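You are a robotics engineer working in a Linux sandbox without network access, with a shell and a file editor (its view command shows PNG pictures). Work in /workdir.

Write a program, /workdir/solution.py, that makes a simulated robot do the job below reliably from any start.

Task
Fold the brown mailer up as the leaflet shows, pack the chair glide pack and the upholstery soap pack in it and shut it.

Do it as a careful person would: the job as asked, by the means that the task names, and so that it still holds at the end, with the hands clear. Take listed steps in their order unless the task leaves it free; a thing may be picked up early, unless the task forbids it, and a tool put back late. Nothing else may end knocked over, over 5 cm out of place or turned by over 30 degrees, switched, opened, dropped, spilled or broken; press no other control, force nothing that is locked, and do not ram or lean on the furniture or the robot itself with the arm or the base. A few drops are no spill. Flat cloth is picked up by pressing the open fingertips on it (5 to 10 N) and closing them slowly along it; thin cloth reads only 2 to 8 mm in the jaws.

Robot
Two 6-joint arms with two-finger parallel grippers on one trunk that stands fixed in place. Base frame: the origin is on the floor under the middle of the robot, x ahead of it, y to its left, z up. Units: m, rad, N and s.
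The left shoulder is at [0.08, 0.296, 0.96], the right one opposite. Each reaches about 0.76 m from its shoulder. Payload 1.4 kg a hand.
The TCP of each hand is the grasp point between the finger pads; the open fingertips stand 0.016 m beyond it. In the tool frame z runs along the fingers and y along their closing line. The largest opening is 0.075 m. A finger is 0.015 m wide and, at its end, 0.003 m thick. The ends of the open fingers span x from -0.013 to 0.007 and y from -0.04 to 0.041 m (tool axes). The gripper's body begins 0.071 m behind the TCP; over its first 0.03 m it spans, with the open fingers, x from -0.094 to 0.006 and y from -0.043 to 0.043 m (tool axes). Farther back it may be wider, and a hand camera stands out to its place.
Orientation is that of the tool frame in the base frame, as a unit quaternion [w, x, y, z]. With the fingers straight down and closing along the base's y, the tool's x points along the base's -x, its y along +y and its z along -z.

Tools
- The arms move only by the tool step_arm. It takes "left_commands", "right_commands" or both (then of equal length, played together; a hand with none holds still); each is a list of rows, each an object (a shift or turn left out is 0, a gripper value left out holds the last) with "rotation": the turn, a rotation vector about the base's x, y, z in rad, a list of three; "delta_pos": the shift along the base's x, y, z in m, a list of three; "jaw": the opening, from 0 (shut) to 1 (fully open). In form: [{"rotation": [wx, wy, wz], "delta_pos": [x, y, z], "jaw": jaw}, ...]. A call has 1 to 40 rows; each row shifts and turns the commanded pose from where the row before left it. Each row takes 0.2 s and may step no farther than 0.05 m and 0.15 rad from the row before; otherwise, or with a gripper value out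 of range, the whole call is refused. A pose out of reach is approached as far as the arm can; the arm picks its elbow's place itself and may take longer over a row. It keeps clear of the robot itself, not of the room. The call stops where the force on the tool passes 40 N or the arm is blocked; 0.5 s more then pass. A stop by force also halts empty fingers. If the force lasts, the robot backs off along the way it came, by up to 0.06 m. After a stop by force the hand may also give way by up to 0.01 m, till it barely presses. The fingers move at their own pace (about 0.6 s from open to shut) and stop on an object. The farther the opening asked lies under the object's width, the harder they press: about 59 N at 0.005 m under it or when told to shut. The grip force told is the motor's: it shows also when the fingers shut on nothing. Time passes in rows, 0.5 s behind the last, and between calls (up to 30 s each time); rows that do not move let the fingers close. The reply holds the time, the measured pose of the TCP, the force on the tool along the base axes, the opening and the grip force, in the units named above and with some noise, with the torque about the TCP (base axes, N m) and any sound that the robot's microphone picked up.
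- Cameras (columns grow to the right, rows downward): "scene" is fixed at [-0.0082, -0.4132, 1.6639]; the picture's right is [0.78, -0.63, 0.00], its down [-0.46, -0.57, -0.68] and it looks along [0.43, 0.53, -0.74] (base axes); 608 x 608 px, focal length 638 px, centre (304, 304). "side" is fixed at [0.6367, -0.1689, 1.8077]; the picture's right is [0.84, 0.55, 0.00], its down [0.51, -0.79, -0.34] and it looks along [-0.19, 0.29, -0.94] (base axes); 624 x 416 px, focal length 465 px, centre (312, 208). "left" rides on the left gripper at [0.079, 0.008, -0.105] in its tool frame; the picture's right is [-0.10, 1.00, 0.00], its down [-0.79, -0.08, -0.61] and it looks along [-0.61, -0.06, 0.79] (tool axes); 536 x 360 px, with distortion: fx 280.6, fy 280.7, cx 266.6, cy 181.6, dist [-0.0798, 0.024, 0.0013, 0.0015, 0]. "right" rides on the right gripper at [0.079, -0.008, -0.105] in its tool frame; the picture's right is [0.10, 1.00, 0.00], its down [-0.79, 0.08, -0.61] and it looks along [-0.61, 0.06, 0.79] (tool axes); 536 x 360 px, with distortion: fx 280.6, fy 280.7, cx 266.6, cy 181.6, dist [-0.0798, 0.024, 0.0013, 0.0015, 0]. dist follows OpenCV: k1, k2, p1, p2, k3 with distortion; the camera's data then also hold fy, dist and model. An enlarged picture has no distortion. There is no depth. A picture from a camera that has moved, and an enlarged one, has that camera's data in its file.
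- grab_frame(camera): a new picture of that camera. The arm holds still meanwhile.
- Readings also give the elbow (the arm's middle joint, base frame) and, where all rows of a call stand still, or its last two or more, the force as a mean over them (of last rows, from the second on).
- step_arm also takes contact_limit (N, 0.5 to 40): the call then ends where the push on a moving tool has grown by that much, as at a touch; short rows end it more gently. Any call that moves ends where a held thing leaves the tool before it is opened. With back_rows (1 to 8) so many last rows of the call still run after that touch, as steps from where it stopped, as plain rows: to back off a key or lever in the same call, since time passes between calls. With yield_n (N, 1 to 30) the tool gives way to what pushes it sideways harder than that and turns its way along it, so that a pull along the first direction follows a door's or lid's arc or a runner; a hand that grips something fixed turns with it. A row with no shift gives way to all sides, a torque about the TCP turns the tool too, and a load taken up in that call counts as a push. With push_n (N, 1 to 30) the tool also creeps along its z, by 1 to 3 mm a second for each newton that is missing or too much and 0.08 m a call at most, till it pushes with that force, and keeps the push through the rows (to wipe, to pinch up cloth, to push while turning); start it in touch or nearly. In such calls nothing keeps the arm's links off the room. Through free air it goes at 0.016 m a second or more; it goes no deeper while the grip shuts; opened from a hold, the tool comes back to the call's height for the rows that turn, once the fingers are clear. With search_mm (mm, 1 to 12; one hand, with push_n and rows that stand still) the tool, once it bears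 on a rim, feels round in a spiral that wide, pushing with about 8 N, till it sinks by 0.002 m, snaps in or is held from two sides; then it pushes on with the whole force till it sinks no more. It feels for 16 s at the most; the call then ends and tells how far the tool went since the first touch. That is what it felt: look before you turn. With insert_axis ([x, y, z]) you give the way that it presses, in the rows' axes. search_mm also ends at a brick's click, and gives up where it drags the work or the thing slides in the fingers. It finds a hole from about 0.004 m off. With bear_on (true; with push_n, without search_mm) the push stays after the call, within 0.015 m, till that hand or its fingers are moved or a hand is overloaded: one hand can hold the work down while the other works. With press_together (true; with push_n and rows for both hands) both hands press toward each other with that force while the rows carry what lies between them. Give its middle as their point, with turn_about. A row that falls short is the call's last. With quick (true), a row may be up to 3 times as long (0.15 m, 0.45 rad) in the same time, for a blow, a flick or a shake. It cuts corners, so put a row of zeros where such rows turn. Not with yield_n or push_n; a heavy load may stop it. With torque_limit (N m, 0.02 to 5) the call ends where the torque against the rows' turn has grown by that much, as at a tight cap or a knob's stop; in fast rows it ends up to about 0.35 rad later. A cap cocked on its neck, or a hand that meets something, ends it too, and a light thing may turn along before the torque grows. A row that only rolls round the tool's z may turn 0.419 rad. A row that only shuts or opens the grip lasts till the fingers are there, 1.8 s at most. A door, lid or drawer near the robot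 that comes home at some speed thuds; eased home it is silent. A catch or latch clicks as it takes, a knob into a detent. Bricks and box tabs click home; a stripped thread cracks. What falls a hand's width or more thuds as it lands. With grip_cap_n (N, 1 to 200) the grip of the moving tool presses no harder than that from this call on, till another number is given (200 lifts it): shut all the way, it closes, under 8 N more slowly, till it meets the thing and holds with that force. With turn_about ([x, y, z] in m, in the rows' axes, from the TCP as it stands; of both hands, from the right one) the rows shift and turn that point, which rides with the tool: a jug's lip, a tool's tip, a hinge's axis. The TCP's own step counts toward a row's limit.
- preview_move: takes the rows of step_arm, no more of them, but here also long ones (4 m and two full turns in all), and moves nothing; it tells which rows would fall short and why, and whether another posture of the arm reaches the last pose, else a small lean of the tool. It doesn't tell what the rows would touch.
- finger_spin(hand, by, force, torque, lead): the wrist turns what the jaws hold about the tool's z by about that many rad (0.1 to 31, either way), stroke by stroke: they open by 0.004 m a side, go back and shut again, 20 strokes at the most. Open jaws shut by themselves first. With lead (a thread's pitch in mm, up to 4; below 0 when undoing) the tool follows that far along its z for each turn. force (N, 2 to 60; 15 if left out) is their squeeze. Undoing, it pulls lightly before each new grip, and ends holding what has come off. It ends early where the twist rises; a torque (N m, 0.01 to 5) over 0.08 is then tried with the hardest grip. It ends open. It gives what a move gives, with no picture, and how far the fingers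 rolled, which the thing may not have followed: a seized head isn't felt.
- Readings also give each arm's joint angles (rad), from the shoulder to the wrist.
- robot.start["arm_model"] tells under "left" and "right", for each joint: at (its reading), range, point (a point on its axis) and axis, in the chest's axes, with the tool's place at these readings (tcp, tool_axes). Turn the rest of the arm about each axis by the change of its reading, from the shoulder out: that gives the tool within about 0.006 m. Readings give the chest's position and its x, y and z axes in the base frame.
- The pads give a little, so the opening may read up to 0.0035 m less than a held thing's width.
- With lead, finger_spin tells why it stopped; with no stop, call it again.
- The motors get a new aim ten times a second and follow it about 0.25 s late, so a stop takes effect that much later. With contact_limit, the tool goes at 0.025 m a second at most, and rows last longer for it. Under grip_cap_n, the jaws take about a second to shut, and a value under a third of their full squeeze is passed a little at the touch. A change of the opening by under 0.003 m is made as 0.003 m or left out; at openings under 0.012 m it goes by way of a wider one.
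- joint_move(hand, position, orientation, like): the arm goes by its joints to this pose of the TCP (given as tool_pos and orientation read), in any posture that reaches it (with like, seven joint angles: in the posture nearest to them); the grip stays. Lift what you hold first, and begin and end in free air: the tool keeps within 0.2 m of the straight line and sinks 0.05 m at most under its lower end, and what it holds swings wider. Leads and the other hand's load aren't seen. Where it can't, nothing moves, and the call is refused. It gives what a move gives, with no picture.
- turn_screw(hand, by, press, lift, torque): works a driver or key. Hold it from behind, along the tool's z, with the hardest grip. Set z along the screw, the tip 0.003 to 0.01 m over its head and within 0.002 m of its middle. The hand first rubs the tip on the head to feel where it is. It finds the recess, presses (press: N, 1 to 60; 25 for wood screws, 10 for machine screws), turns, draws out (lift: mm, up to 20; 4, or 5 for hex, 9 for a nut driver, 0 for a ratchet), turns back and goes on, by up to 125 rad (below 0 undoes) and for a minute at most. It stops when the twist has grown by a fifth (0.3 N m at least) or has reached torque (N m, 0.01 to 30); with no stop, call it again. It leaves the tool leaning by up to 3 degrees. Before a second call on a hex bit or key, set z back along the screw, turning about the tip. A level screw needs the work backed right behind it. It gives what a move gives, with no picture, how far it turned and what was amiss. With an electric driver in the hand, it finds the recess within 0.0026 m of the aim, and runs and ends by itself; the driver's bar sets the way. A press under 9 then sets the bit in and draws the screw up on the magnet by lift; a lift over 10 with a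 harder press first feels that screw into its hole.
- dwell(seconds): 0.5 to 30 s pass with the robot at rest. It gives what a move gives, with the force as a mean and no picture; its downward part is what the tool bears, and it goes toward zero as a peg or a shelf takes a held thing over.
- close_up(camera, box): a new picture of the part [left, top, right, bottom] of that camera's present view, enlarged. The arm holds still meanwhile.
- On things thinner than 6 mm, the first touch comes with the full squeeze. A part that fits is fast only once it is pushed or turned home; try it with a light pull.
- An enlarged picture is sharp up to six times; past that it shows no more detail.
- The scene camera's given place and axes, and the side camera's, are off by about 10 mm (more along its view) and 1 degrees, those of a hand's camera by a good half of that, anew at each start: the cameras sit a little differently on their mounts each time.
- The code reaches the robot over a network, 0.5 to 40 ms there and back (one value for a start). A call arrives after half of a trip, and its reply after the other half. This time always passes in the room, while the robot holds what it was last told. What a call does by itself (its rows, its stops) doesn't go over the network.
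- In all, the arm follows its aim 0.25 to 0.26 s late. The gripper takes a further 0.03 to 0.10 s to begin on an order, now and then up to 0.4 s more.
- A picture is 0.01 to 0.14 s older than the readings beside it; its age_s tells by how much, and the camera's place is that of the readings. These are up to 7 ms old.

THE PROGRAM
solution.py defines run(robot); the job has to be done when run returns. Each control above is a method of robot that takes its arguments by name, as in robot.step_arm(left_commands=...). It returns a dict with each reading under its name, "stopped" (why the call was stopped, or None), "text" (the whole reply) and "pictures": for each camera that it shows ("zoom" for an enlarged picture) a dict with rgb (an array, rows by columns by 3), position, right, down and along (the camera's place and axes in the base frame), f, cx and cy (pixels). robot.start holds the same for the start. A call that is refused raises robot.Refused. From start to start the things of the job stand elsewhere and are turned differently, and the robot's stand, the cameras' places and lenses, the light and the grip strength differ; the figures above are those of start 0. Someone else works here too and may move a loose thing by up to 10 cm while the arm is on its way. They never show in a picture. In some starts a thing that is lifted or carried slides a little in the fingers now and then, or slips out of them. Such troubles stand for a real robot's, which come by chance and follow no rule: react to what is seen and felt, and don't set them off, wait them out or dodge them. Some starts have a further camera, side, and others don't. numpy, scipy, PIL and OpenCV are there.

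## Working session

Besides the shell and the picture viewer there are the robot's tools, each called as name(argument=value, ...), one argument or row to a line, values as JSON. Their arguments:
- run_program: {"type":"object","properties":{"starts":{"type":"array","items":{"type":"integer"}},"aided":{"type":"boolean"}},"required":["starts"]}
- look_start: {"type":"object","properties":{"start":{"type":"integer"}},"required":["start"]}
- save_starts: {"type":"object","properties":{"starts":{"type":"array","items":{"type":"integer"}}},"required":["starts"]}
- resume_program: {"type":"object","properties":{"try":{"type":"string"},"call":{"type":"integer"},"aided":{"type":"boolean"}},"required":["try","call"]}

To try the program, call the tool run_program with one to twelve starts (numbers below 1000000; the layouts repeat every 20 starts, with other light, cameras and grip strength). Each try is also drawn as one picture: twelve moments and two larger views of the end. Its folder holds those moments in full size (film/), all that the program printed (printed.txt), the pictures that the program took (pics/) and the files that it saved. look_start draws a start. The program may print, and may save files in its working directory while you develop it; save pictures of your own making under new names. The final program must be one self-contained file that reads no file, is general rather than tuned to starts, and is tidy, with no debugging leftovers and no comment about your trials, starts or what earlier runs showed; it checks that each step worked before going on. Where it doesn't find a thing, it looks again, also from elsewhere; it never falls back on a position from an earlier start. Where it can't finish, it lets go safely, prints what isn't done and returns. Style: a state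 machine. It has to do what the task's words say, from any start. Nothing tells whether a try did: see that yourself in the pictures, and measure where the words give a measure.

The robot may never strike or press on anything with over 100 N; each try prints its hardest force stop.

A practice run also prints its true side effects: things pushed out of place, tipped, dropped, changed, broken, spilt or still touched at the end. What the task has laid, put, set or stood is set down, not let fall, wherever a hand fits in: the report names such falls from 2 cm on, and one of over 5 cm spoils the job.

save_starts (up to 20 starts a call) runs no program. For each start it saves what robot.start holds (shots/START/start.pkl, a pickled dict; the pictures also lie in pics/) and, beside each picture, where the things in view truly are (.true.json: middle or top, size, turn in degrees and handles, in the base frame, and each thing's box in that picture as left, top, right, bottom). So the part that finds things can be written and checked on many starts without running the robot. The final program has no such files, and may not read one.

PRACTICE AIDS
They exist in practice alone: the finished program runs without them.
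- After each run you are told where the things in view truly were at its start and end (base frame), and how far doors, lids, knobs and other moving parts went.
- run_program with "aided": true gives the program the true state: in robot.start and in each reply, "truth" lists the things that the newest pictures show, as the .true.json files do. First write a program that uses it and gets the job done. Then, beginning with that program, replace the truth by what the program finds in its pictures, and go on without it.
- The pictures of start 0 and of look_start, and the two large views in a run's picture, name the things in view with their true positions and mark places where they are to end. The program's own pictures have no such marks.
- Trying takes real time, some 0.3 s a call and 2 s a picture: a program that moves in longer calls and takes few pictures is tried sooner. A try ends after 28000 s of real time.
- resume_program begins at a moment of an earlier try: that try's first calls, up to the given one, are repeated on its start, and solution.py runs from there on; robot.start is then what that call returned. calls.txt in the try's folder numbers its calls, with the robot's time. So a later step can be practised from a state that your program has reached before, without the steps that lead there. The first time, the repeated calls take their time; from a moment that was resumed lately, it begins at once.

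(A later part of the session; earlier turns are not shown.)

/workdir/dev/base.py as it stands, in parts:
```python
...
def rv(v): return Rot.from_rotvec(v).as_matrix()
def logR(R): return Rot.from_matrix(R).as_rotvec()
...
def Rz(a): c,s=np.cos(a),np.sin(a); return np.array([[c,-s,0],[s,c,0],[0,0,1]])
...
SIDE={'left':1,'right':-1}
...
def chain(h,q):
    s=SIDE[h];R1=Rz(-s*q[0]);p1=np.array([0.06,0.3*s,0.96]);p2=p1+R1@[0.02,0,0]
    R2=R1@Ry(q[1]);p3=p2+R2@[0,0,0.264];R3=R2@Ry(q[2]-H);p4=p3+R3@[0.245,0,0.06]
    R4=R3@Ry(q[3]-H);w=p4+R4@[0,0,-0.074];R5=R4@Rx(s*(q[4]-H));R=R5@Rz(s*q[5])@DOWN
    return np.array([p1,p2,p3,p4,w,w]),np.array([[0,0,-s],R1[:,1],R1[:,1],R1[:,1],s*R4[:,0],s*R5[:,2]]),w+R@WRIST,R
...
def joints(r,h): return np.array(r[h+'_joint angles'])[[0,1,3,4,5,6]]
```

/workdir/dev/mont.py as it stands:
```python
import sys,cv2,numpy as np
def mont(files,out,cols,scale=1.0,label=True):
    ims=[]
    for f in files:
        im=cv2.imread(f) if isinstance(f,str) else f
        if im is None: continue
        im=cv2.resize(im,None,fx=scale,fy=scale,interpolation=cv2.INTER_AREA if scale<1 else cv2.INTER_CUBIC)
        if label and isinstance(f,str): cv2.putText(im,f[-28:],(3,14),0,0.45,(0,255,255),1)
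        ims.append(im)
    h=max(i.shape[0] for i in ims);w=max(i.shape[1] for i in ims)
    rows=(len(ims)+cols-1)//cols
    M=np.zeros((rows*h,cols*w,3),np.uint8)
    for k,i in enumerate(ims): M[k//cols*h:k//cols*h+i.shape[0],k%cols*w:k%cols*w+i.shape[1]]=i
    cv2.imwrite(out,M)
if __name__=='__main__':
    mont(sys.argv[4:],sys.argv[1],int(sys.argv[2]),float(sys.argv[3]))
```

View /workdir/v/rect.png

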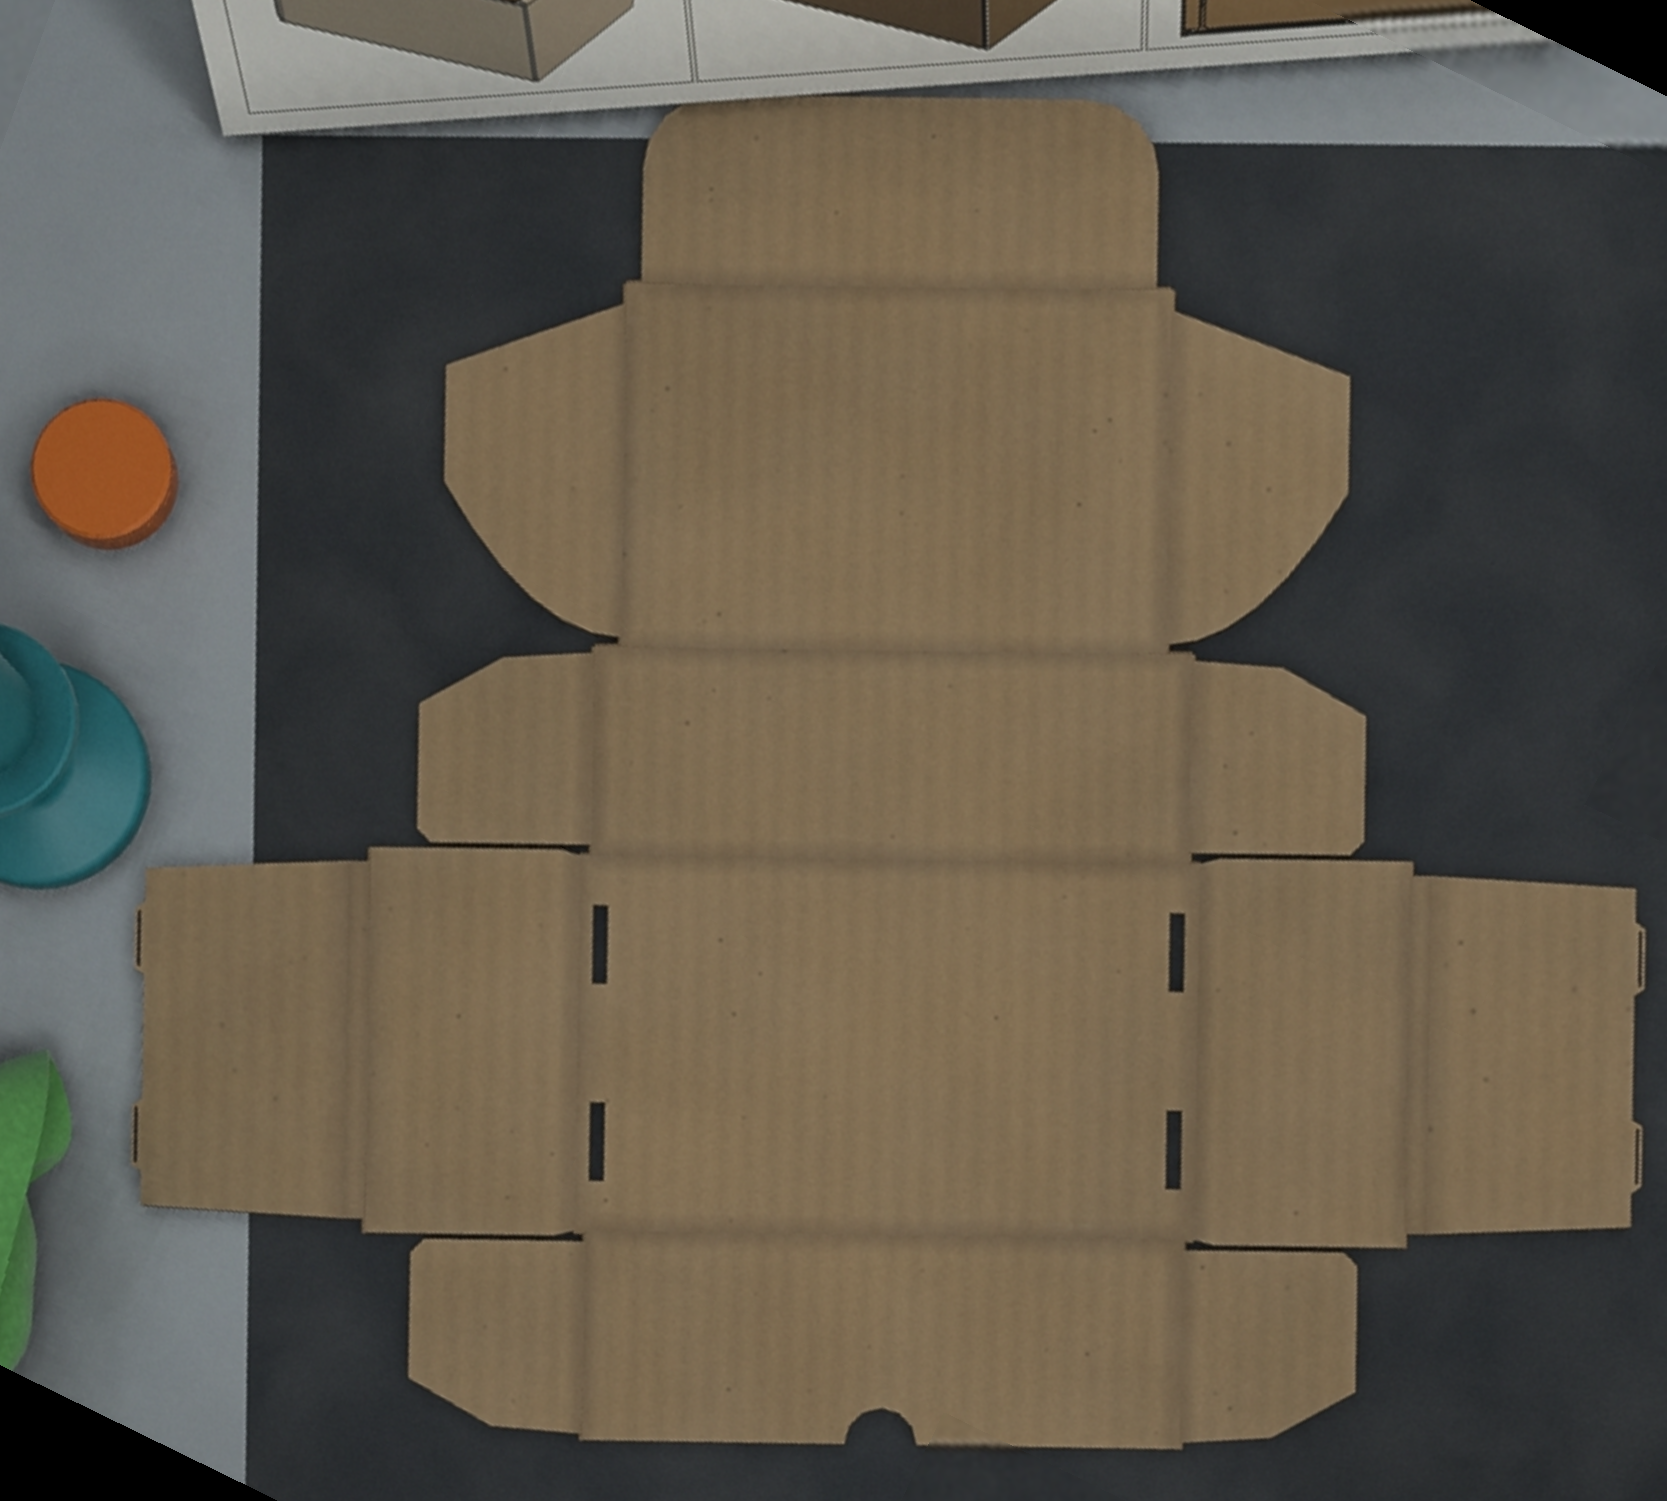

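```bash
cd /workdir/dev; cat > vis0.py <<'E'
from base import *
from scipy.ndimage import map_coordinates
EAR=[(90.3,59.5),(137.7,59.5),(141.9,63.5),(141.9,101.2),(116.9,115.2),(90.3,117)]
WING=[(82.5+53.2*t,122+46.6*t*t) for t in np.linspace(0,1,7)]+[(135.7,204),(82.5,222.8)]
TUCK=[(57.2+20*np.cos(a),266+20*np.sin(a)) for a in np.linspace(0,H,5)]
half=[(0,-108.5),(5.2,-110),(9,-113.7),(10.5,-119),(90.3,-119)]+[(u,-v) for u,v in EAR[::-1]]+[(93.3,-56.5),(98,-57.8),(156.3,-57.8),(156.3,-53.9),(223,-50.6),(223,50.6),(156.3,53.9),(156.3,57.8),(98,57.8),(93.3,56.5)]+EAR+[(90.3,119.4),(82.5,119.4)]+WING+[(82.5,229.5),(77.2,229.5)]+TUCK
OUT=np.array(half+[(-u,v) for u,v in half[::-1][:-1]])/1e3
SLOTS=[np.array([(u-2.2,v-11.7),(u-2.2,v+11.7),(u+2.2,v+11.7),(u+2.2,v-11.7)])/1e3 for u in(-86.3,86.3) for v in(-29.7,29.7)]
def samples(polys,step=0.004):
    P=[];N=[];I=[];k=0
    for poly in polys:
        for a,b in zip(poly,np.roll(poly,-1,0)):
            L=np.linalg.norm(b-a);k+=1
            if L<0.004: continue
            n=max(1,int((L-0.003)/step));t=(np.arange(n)+.5)/n
            d=(b-a)/L
            for s in t: P.append(a+d*(0.0015+s*(L-0.003)));N.append([d[1],-d[0]]);I.append(k)
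    P=np.array(P);N=np.array(N);return np.c_[P,0*P[:,0]],np.c_[N,0*N[:,0]],np.array(I)
def project(c,Rc,t,P):
    d=(P-t)@Rc;z=np.maximum(d[:,2],1e-3);x=d[:,0]/z;y=d[:,1]/z
    if 'dist' in c:
        k1,k2,p1,p2,_=c['dist'];r2=np.minimum(x*x+y*y,2.5);f=1+k1*r2+k2*r2*r2
        x,y=x*f+2*p1*x*y+p2*(r2+2*x*x),y*f+p1*(r2+2*y*y)+2*p2*x*y
    return np.c_[x*c['f']+c['cx'],y*c.get('fy',c['f'])+c['cy']]
def campose(c):
    M=np.c_[c['right'],c['down'],c['along']];U,_,V=np.linalg.svd(M);return U@V,np.array(c['position'])
def brown(rgb):
    f=rgb.astype('f4');g=cv2.GaussianBlur(f,(0,0),1.5)+4
    lr=np.log(g[...,0]/g[...,2]);lg=np.log(g[...,1]/g[...,2])
    n=np.percentile(lr,25);k=np.abs(lr-n)<0.08;n=np.median(lr[k]);m=np.median(lg[k])
    a=lr-n;b=lg-m
    mask=(a>0.25)&(b>0.35*a)&(b<0.85*a)&(a<0.9)
    return f[...,0]*0.7+f[...,1]*0.3-0.0*f[...,2],mask
def fit(c,Rc,t,P,N,valid,sched=(30,30,20,20,12,8,5,3,3,2,2),dbg=None):
    F,mask=brown(c['rgb']);mk=cv2.GaussianBlur(mask.astype('f4'),(0,0),1.0);Fs=cv2.GaussianBlur(F,(0,0),0.6)
    for L in sched:
        u=project(c,Rc,t,P);T=np.cross(N,[0,0,1]);tt=project(c,Rc,t,P+T*1e-4)-u;n0=project(c,Rc,t,P+N*1e-4)-u
        n=np.c_[tt[:,1],-tt[:,0]];n/=np.linalg.norm(n,axis=1)[:,None]+1e-12;n*=np.sign((n*n0).sum(1))[:,None]
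        s=np.arange(-L-1,L+1.01,0.5);X=u[:,None]+s[None,:,None]*n[:,None]
        sm=lambda im,o=1:map_coordinates(im,[X[...,1]-.5,X[...,0]-.5],order=o,mode='constant')
        V=sm(valid.astype('f4'))>0.99
        I=sm(mk if L>3 else Fs);g=(I[:,:-2]-I[:,2:])*V[:,:-2]*V[:,2:]
        if L>3: g=g*np.exp(-(s[1:-1]/L)**2*.5)
        j=np.clip(g.argmax(1),1,g.shape[1]-2);i=np.arange(len(j));a,b,d=g[i,j-1],g[i,j],g[i,j+1]
        r=s[1:-1][j]+0.5*np.clip(0.5*(a-d)/(a-2*b+d-1e-9),-1,1)
        good=(b>(0.15 if L>3 else 6))&(b>=a)&(b>=d)&(a!=0)&(d!=0)
        J=np.zeros((len(P),6))
        for k in range(6):
            e=np.zeros(6);e[k]=1e-5;J[:,k]=((project(c,rv(e[3:])@Rc,t+e[:3],P)-u)*n).sum(1)/1e-5
        x=np.zeros(6);sig=max(0.4,L/5)
        for _ in range(6):
            w=good/(1+((r-J@x)/sig)**2)/sig**2;A=J.T@(J*w[:,None]);x=np.linalg.solve(A+np.diag([1/.003**2]*3+[1/.02**2]*3)*(1 if L>3 else 0.01),J.T@(w*r))
        Rc=rv(x[3:])@Rc;t=t+x[:3];r=r-J@x
    if dbg is not None:
        im=cv2.resize(c['rgb'][...,::-1],None,fx=2,fy=2,interpolation=cv2.INTER_CUBIC)
        for p,k in zip(project(c,Rc,t,P),good): cv2.circle(im,(int(np.clip(p[0]*2,-9,9999)),int(np.clip(p[1]*2,-9,9999))),1,(0,255,0) if k else (0,0,255),-1)
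        dbg.append(im)
    return Rc,t,A,r,good,n,w
E
cat > t.py <<'E'
from vis0 import *
from mont import mont
D=pickle.load(open('../runs/004_start9/cal.pkl','rb'))
m=D['truth']['brown mailer'];C=np.array(m['centre']);C[2]=0.743;Rm=Rz(np.radians(m['yaw']))
P0,N0,I=samples([OUT]+SLOTS);P=C+P0@Rm.T;N=N0@Rm.T
val={}
for h in SIDE:
  for op in (0,1):
    ims=[l['pic']['rgb'].max(2) for l in D['log'] if l['h']==h and (l['r'][h+'_gripper_width']>.03)==op]
    k=(np.max(ims,0)<105).astype('u1');k[:140]=0;k=cv2.morphologyEx(k,cv2.MORPH_OPEN,np.ones((3,3)))
    val[h,op]=cv2.dilate(k,np.ones((11,11)))==0
dbg=[];res=[];offs={}
for l in D['log']:
    h=l['h'];c=l['pic'];R0,t0=campose(c)
    Rc,t,A,r,good,n,w=fit(c,R0,t0,P,N,val[h,int(l['r'][h+'_gripper_width']>.03)],dbg=dbg)
    p=np.array(l['r'][h+'_tool_pos']);tp=t+Rc@R0.T@(p-t0)
    print(h[0],good.sum(),np.median(np.abs(r[good])).round(2),((tp-p)*1e3).round(1),np.degrees(logR(Rc@R0.T)).round(1))
    res.append(dict(l,Rc=Rc,t=t,A=A,n=good.sum(),med=np.median(np.abs(r[good]))))
    mm=((project(c,Rc,t,P+N*1e-3)-project(c,Rc,t,P))*n).sum(1);face=((t-P)*N).sum(1)/(t[2]-.743)
    for i in np.where(good&(np.abs(r)<2)&(mm>.6))[0]: offs.setdefault(I[i],[]).append((r[i]/mm[i],face[i]))
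allo=np.concatenate([np.array(v) for v in offs.values()])
print([(f,np.median(allo[np.abs(allo[:,1]-f)<.15,0]).round(2)) for f in(-.9,-.6,-.3,0,.3,.6,.9)])
print([( (P0[I==k].mean(0)[:2]*1e3).round().astype(int).tolist(),float(np.median(np.array(v)[:,0]).round(1))) for k,v in sorted(offs.items()) if len(v)>15 and abs(np.median(np.array(v)[:,0]))>.3])
pickle.dump(res,open('res9.pkl','wb'))
mont([dbg[i] for i in(1,8,27,33)],'../v/a.png',2,0.9)
E
python3 t.py
```

```text
l 126 0.11 [1.1 6.1 1.3] [ 3.9  0.8 -0.6]
l 188 0.14 [3.8 4.1 5.3] [ 3.4  0.7 -1.4]
l 225 0.1 [4.8 6.5 5.3] [ 4.4  0.6 -1.2]
l 321 0.12 [-2.7  3.1  1.3] [ 4.2  2.2 -0.6]
l 334 0.14 [-4.1  0.4 -0.8] [ 2.9  2.9 -0.8]
l 308 0.11 [-1.   4.3 -0.7] [ 3.   1.7 -0.4]
l 308 0.18 [-1.5  6.  -1.8] [ 3.7  1.8 -0.2]
l 221 0.18 [4.1 8.2 3. ] [ 5.2 -0.2 -0.3]
l 232 0.13 [-5.9 -1.4 -2.7] [ 2.6  3.3 -0.1]
l 262 0.14 [-2.  -5.  -0.1] [ 1.4  2.8 -1.7]
l 168 0.12 [-2.8 -1.   2.5] [ 1.9  3.4 -1.1]
l 158 0.16 [0.5 0.2 3.4] [ 2.3  2.8 -1.1]
l 232 0.17 [-4.  -1.9 -5.8] [ 2.4  3.5 -0.4]
l 264 0.13 [0.2 4.9 4.3] [ 3.6  2.1 -0.9]
l 292 0.11 [-4.2  1.7 -0.2] [ 3.5  2.7 -0.7]
l 328 0.13 [0.  5.6 2.9] [ 4.4  1.8 -0.6]
l 246 0.15 [-2.3 -3.8  0.4] [ 1.8  3.  -1.6]
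l 255 0.14 [3.6 8.  3.5] [ 4.9  0.4 -0.5]
l 350 0.15 [-3.7 -0.8 -2.9] [ 2.5  2.7 -0.6]
l 223 0.15 [0.4 7.6 0.7] [ 4.1  1.1 -0.4]
l 299 0.13 [-1.7  1.9  3. ] [ 3.4  2.3 -1.3]
l 252 0.11 [-5.1 -0.9  2.5] [ 3.   2.8 -1. ]
l 307 0.13 [-2.4  4.9 -0.4] [ 3.5  2.1 -0.4]
l 235 0.12 [-4.9 -4.7 -1.9] [ 1.9  3.4 -1. ]
l 262 0.14 [0.1 0.9 2.1] [ 2.2  2.6 -1.5]
l 257 0.13 [-3.5 -0.1 -0.9] [ 2.2  3.4 -0.9]
r 286 0.16 [  6.4 -15.2  -7.7] [-1.5  3.1 -0.4]
r 275 0.13 [  9.5 -18.1 -10. ] [-1.8  2.8 -0.1]
r 278 0.13 [  5.7 -15.4 -11.9] [-1.9  3.1  0.1]
r 204 0.09 [  8.4 -21.  -11.3] [-2.2  2.9 -0.4]
r 175 0.15 [  3.6 -19.5 -11.7] [-2.1  3.2  0.2]
r 231 0.13 [ 10.2 -16.7 -10. ] [-1.6  3.  -0.2]
r 348 0.17 [  1.  -16.2  -5.8] [-1.4  3.3 -0.3]
r 297 0.12 [ 13.4 -13.8  -8.3] [-2.   1.9 -0.4]
r 255 0.13 [  7.1 -16.7  -9.4] [-2.1  2.7  0. ]
r 238 0.09 [  8.6 -14.7  -9.6] [-1.9  2.7  0.1]
r 223 0.11 [ 13.1 -16.3 -11.1] [-2.2  2.4 -0.3]
r 276 0.11 [  6.8 -17.4  -9.2] [-2.2  2.7 -0.2]
r 315 0.16 [ -0.7 -18.4  -7.7] [-1.8  3.3 -0.1]
r 325 0.16 [ -0.2 -13.7 -12.2] [-1.5  3.3  0.1]
r 300 0.16 [ -3.7 -11.6  -6. ] [-0.8  3.8  0.1]
r 289 0.13 [ -2.3 -13.7  -7.9] [-1.2  3.3 -0.5]
r 358 0.2 [ -4.3 -12.   -7.6] [-1.1  3.7  0.5]
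r 228 0.19 [ -0.6 -10.4  -9.7] [-0.8  3.4  0.4]
[(-0.9, np.float64(-0.02)), (-0.6, np.float64(-0.02)), (-0.3, np.float64(-0.03)), (0, np.float64(-0.06)), (0.3, np.float64(-0.08)), (0.6, np.float64(-0.1)), (0.9, np.float64(-0.13))]
[([3, -109], -0.5), ([7, -112], -0.5), ([10, -116], -0.4), ([92, -58], -0.9), ([92, 58], -1.5), ([109, 213], -0.3), ([-114, 60], -0.3), ([-92, 58], -1.6), ([-96, 57], -0.3), ([-223, 0], 0.8), ([-92, -58], -1.2), ([-7, -112], -0.4), ([-3, -109], -0.4)]
```

View /workdir/v/a.png

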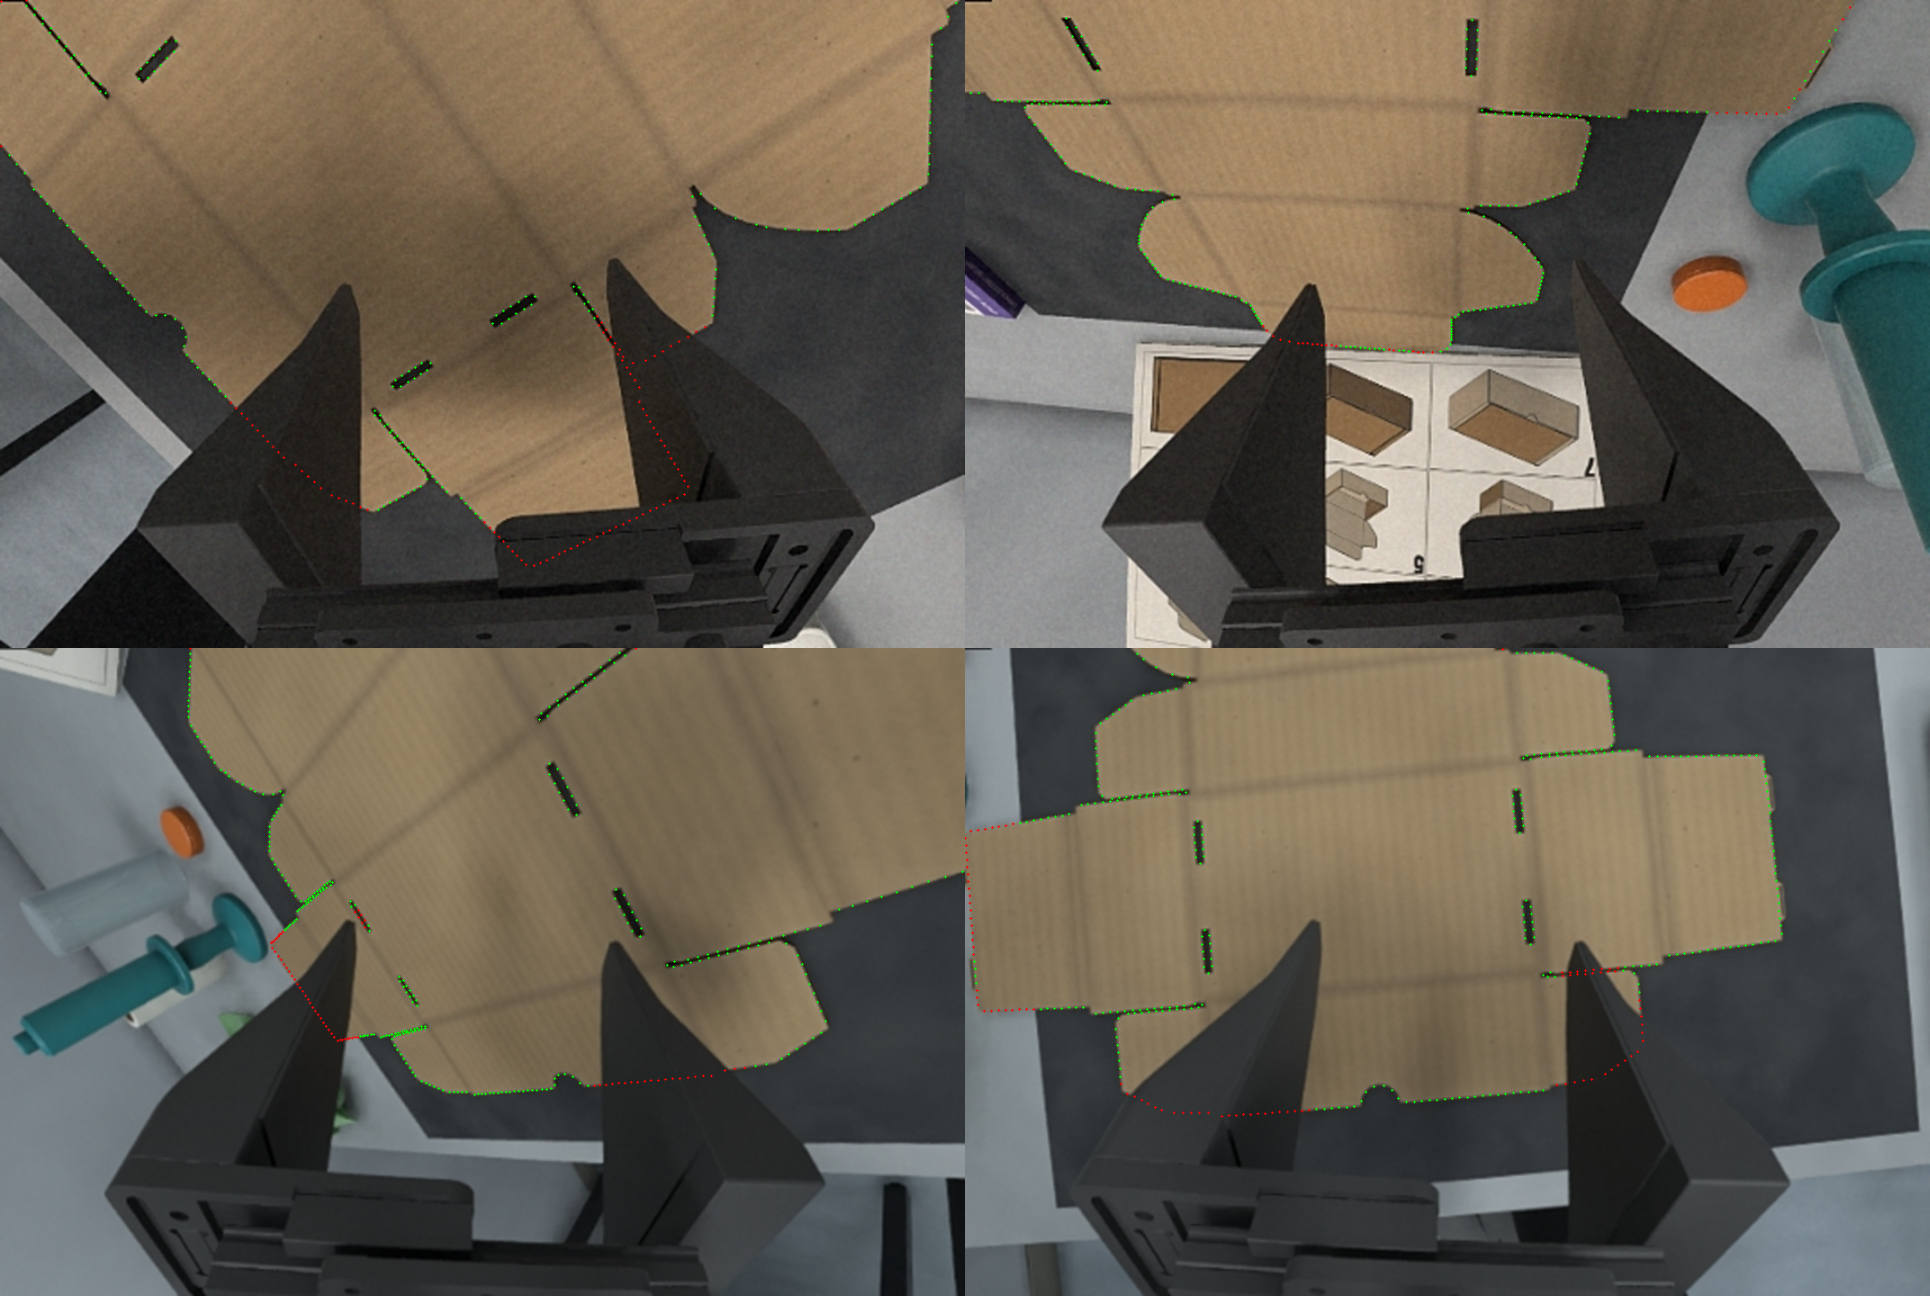

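```bash
cd /workdir/dev; cat > t2.py <<'E'
from vis0 import *
res=pickle.load(open('res9.pkl','rb'))
def grav(h,q):
    P,A,p,R=chain(h,q)
    coms=[((P[1]+P[2])/2,1.47,1),((P[2]+P[3])/2,0.98,2),((P[3]+P[4])/2,0.47,3),(P[4],0.4,4),(P[4]+R@[0,0,0.07],0.7,5)]
    return np.array([sum(np.cross(c-P[j],[0,0,-9.81*m])@A[j] for c,m,k in coms if k>=j) for j in range(6)])
def feats(l):
    h=l['h'];q=joints(l['r'],h);P,A,p,R=chain(h,q);R0,t0=campose(l['pic'])
    J=np.r_[np.cross(A,t0-P).T,A.T]
    def rigid(Rr,o): return np.block([[Rr,np.cross(Rr.T,t0-o).T],[np.zeros((3,3)),Rr]])
    g=grav(h,q)
    F=dict(eye=rigid(R,t0),off=J,base=rigid(np.eye(3),P[0]),grav=J*g,back=J*np.sign(l['q']-l['qp']),gsign=J*np.tanh(g/0.1),gain=J*(q-[0,0,H,H,H,0]),sin=J*np.sin(q),cos=J*np.cos(q),
      world=rigid(np.eye(3),np.array([.471,.198,.743]))[:,[0,1,2,5]],sin2=J*np.sin(2*q),cos2=J*np.cos(2*q))
    return F,np.r_[l['t']-t0,logR(l['Rc']@R0.T)],p-t0
for h in SIDE:
  L=[l for l in res if l['h']==h];FF=[feats(l) for l in L]
  for keys in (['eye','off'],['eye','off','world'],['eye','off','base'],['eye','off','world','grav'],['eye','off','world','grav','back'],['eye','off','world','grav','gsign'],['eye','off','world','grav','gain'],['eye','off','base','grav','back','gsign','gain']):
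    A=[];b=[]
    for F,y,d in FF:
        T=np.eye(6);T[:3,3:]=-np.cross(d,np.eye(3)).T;T[3:]*=0.15
        A.append(T@np.hstack([F[k] for k in keys]));b.append(T@y)
    A=np.array(A);b=np.array(b);n=A.shape[2]
    sol=lambda A,b:np.linalg.solve(A.reshape(-1,n).T@A.reshape(-1,n)+np.eye(n)*(0.0005/0.03)**2,A.reshape(-1,n).T@b.ravel())
    x=sol(A,b);loo=np.array([b[i]-A[i]@sol(np.delete(A,i,0),np.delete(b,i,0)) for i in range(len(b))])
    print(h,keys,((b-A@x).std(0)*1e3).round(2),(loo.std(0)*1e3).round(2))
    if len(keys)>=4:
        i=0
        for k in keys: m=FF[0][0][k].shape[1];print('      ',k,(x[i:i+m]*1e3).round(1),end='');i+=m
        print()
E
python3 t2.py
```

```text
left ['eye', 'off'] [2.88 1.89 2.06 0.83 0.72 0.43] [3.25 2.11 2.19 0.87 0.78 0.45]
left ['eye', 'off', 'world'] [0.83 0.87 0.78 0.48 0.5  0.34] [1.   0.97 0.84 0.51 0.55 0.35]
left ['eye', 'off', 'base'] [0.81 0.84 0.66 0.36 0.47 0.32] [0.99 0.93 0.75 0.42 0.53 0.34]
left ['eye', 'off', 'world', 'grav'] [0.77 0.89 0.82 0.47 0.42 0.33] [0.94 1.01 0.93 0.52 0.46 0.35]
       eye [  0.6  -0.8  -3.8 -10.9  10.2   9.5]       off [  2.2 -18.5  21.2  47.3  33.6 -10.1]       world [12.8 -6.1 -4.4 -1. ]       grav [ 0.   0.2 -1.   6.6 -2.  -0. ]
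left ['eye', 'off', 'world', 'grav', 'back'] [0.55 0.61 0.59 0.48 0.32 0.33] [0.73 0.78 0.75 0.57 0.39 0.36]
       eye [  0.6  -0.4  -4.8 -11.1   9.   11.5]       off [  2.2 -17.3  22.8  49.1  33.3  -7.9]       world [12.3 -5.9 -5.2 -1. ]       grav [ 0.   0.5 -2.2  6.1 -9.7 -0. ]       back [-2.2 -2.5 -1.8 -2.  -1.3 -0.8]
left ['eye', 'off', 'world', 'grav', 'gsign'] [0.75 0.89 0.82 0.44 0.38 0.33] [0.93 1.03 0.92 0.51 0.42 0.34]
       eye [  0.6  -0.7  -3.8 -11.1   9.9   9.9]       off [ 2.1 -8.6 12.3 45.2 33.4 -9.8]       world [12.9 -6.2 -3.8 -0.9]       grav [ 0.   0.1 -1.4 -0.8 -9.3 -0. ]       gsign [ 0.  -8.6 12.3  3.3  1.4 -0. ]
left ['eye', 'off', 'world', 'grav', 'gain'] [0.55 0.86 0.69 0.45 0.41 0.43] [0.72 1.02 0.81 0.51 0.48 0.47]
       eye [  0.3  -0.7  -6.4 -11.4   9.5   9.4]       off [  3.4 -10.9  34.4  41.5  33.3  -9.9]       world [13.1 -6.4 -7.1 -2.1]       grav [ 0.  -0.2 -3.6  7.  -1.3 -0. ]       gain [ -7.6  -8.6 -12.7  -9.2   1.4   1.6]
left ['eye', 'off', 'base', 'grav', 'back', 'gsign', 'gain'] [0.4  0.55 0.24 0.19 0.21 0.21] [0.59 0.72 0.33 0.25 0.26 0.26]
       eye [  0.6  -0.3  -4.5 -11.4   7.2   7.1]       off [ 3.6  4.3  6.3 38.8 29.3 -7.2]       base [ 13.2  -4.3  -4.9   0.6 -24.7  -3.6]       grav [ 0.   0.4  0.8 -1.1 -6.6 -0. ]       back [-2.1 -1.9 -0.8 -1.6 -0.8 -1.1]       gsign [ 0.   4.3  6.3  3.   4.3 -0. ]       gain [ -1.5  -6.8 -10.  -10.4  -4.2   0.4]
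right ['eye', 'off'] [1.08 1.77 1.06 0.73 0.83 0.5 ] [1.23 2.05 1.2  0.81 0.91 0.53]
right ['eye', 'off', 'world'] [1.03 1.11 1.12 0.41 0.38 0.43] [1.25 1.34 1.28 0.46 0.44 0.46]
right ['eye', 'off', 'base'] [0.96 0.98 0.63 0.3  0.25 0.42] [1.18 1.18 0.73 0.34 0.29 0.44]
right ['eye', 'off', 'world', 'grav'] [0.99 1.11 1.13 0.31 0.35 0.44] [1.2  1.41 1.36 0.35 0.41 0.47]
       eye [ 4.1  0.1 -1.6  0.3  7.9  3.4]       off [ -9.4  -2.7   5.4  38.4 -27.5  -0.7]       world [11.4 -4.2 -0.6 -1.9]       grav [ 0.   0.4  0.3 12.4 10.2 -0. ]
right ['eye', 'off', 'world', 'grav', 'back'] [0.57 0.73 0.8  0.29 0.31 0.3 ] [0.83 1.01 1.12 0.37 0.32 0.35]
       eye [ 4.2 -0.3 -3.4  0.6  7.7  3.6]       off [ -9.   -6.9   1.4  38.9 -26.9   0.2]       world [11.7 -4.  -2.1 -1.5]       grav [ 0.   1.   0.4 14.4 11.9 -0. ]       back [-2.3 -1.4  0.7  0.5  0.  -1.6]
right ['eye', 'off', 'world', 'grav', 'gsign'] [0.99 1.12 1.13 0.31 0.35 0.44] [1.2  1.42 1.39 0.35 0.4  0.48]
       eye [ 4.1  0.1 -1.7  0.3  7.9  3.4]       off [ -9.3  -1.7   2.9  19.3 -27.5  -0.6]       world [11.5 -4.2 -0.7 -1.9]       grav [ 0.   0.4  0.2 12.2  7.4 -0. ]       gsign [ 0.  -1.7  2.9 19.4  0.5 -0. ]
right ['eye', 'off', 'world', 'grav', 'gain'] [0.94 0.92 1.04 0.23 0.42 0.46] [1.18 1.24 1.34 0.3  0.58 0.52]
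       eye [ 3.7 -0.2 -4.5  0.4  7.   4.2]       off [  1.1  20.5  -9.1  40.  -25.2   1.8]       world [ 8.5 -1.9 -1.   6.1]       grav [ 0.  -1.6  2.  13.4  9.  -0. ]       gain [-17.9   9.1   1.3   5.1  -5.7   1.2]
right ['eye', 'off', 'base', 'grav', 'back', 'gsign', 'gain'] [0.31 0.37 0.22 0.19 0.17 0.24] [0.51 0.59 0.36 0.23 0.23 0.35]
       eye [ 4.4 -0.4 -4.4  1.   6.3  8.2]       off [  0.2   3.8   5.1  18.5 -37.6   9.1]       base [ 13.3  -5.1  -2.5  -4.8 -19.    0.2]       grav [ 0.   1.2 -1.2 14.7 -0.8 -0. ]       back [-2.3 -1.4 -0.2  0.  -0.5 -1. ]       gsign [ 0.   3.8  5.1 18.7  3.3 -0. ]       gain [-6.6 -9.1 -3.5  0.9 -1.   0.6]
```

```bash
cd /workdir/dev; cat > t3.py <<'E'
from vis0 import *
exec(open('t2.py').read().split('def feats')[0])
for h in SIDE:
  T=[];E=[];S=[];G=[]
  for l in res:
    if l['h']!=h: continue
    r=l['r'];q=joints(r,h);P,A,p,R=chain(h,q);J=np.r_[np.cross(A,p-P).T,A.T]
    T.append(J.T@np.r_[r[h+'_mean force'],r[h+'_ft_torque']]);E.append(q-l['q']);S.append(l['q']-l['qp']);G.append(grav(h,q))
  T,E,S,G=map(np.array,(T,E,S,G))
  for j in range(6):
    A=np.c_[E[:,j],np.ones(len(E))];x=np.linalg.lstsq(A,T[:,j],rcond=None)[0]
    k=np.abs(S[:,j])>0.08;s=np.sign(S[k,j]);B=np.c_[s,s*np.abs(G[k,j]),G[k,j]];y=np.linalg.lstsq(B,E[k,j],rcond=None)[0]
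    print(h,j,'kp',x.round(2),(T[:,j]-A@x).std().round(3),'fric',(y*1e3).round(2),((E[k,j]-B@y).std()*1e3).round(1),'G',G[:,j].min().round(1),G[:,j].max().round(1))
print(res[3]['r']['text'])
E
python3 t3.py | head -24
```

```text
left 0 kp [11.56  0.18] 0.61 fric [-2.82  0.    0.  ] 2.5 G 0.0 0.0
left 1 kp [-23.61   0.03] 0.595 fric [-10.58  -1.16   0.14] 3.8 G 5.2 12.3
left 2 kp [127.7   -0.34] 0.625 fric [-23.01   1.58   0.99] 5.6 G 4.8 5.4
left 3 kp [-86.05   0.34] 0.971 fric [-12.91 -11.62  -5.45] 3.0 G -0.1 0.6
left 4 kp [2.83 0.01] 0.103 fric [ -8.21 -25.83   5.91] 2.8 G -0.3 0.2
left 5 kp [15.69 -0.06] 0.169 fric [-9.74  0.    0.  ] 3.3 G -0.0 0.0
right 0 kp [63.78 -0.03] 0.579 fric [-3.27  0.    0.  ] 2.4 G 0.0 0.0
right 1 kp [-19.01   0.35] 1.069 fric [ 8.7  -3.2   0.21] 5.4 G 9.2 13.9
right 2 kp [91.32 -0.14] 1.033 fric [22.73 -8.24  1.18] 10.2 G 4.4 6.0
right 3 kp [-72.54   0.83] 1.463 fric [-17.02  -0.54  -6.03] 4.6 G 0.4 0.9
right 4 kp [-9.02  0.03] 0.253 fric [ -6.35 -27.4    4.77] 2.4 G -0.3 0.1
right 5 kp [2.88 0.06] 0.287 fric [-13.18   0.     0.  ] 2.2 G -0.0 0.0
time_s: 20.8
left_tool_pos: [0.4357, 0.2059, 0.9124]
left_orientation: [0.144, 0.236, 0.946, 0.166]
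left_wrist_force: [5.8, -3.2, 0.8]
left_mean force: [5.64, -3.26, 0.8]
left_ft_torque: [0.12, 0.04, -0.04]
left_gripper_width: 0.0
left_finger_force: 39.4
left_joint angles: [0.417, 0.408, 0.0, 1.639, 0.853, 1.948, -0.119]
left_elbow: [0.174, 0.249, 1.2018]
right_tool_pos: [0.3428, -0.5019, 0.9537]
right_orientation: [0.003, 0.007, 1.0, -0.007]
```

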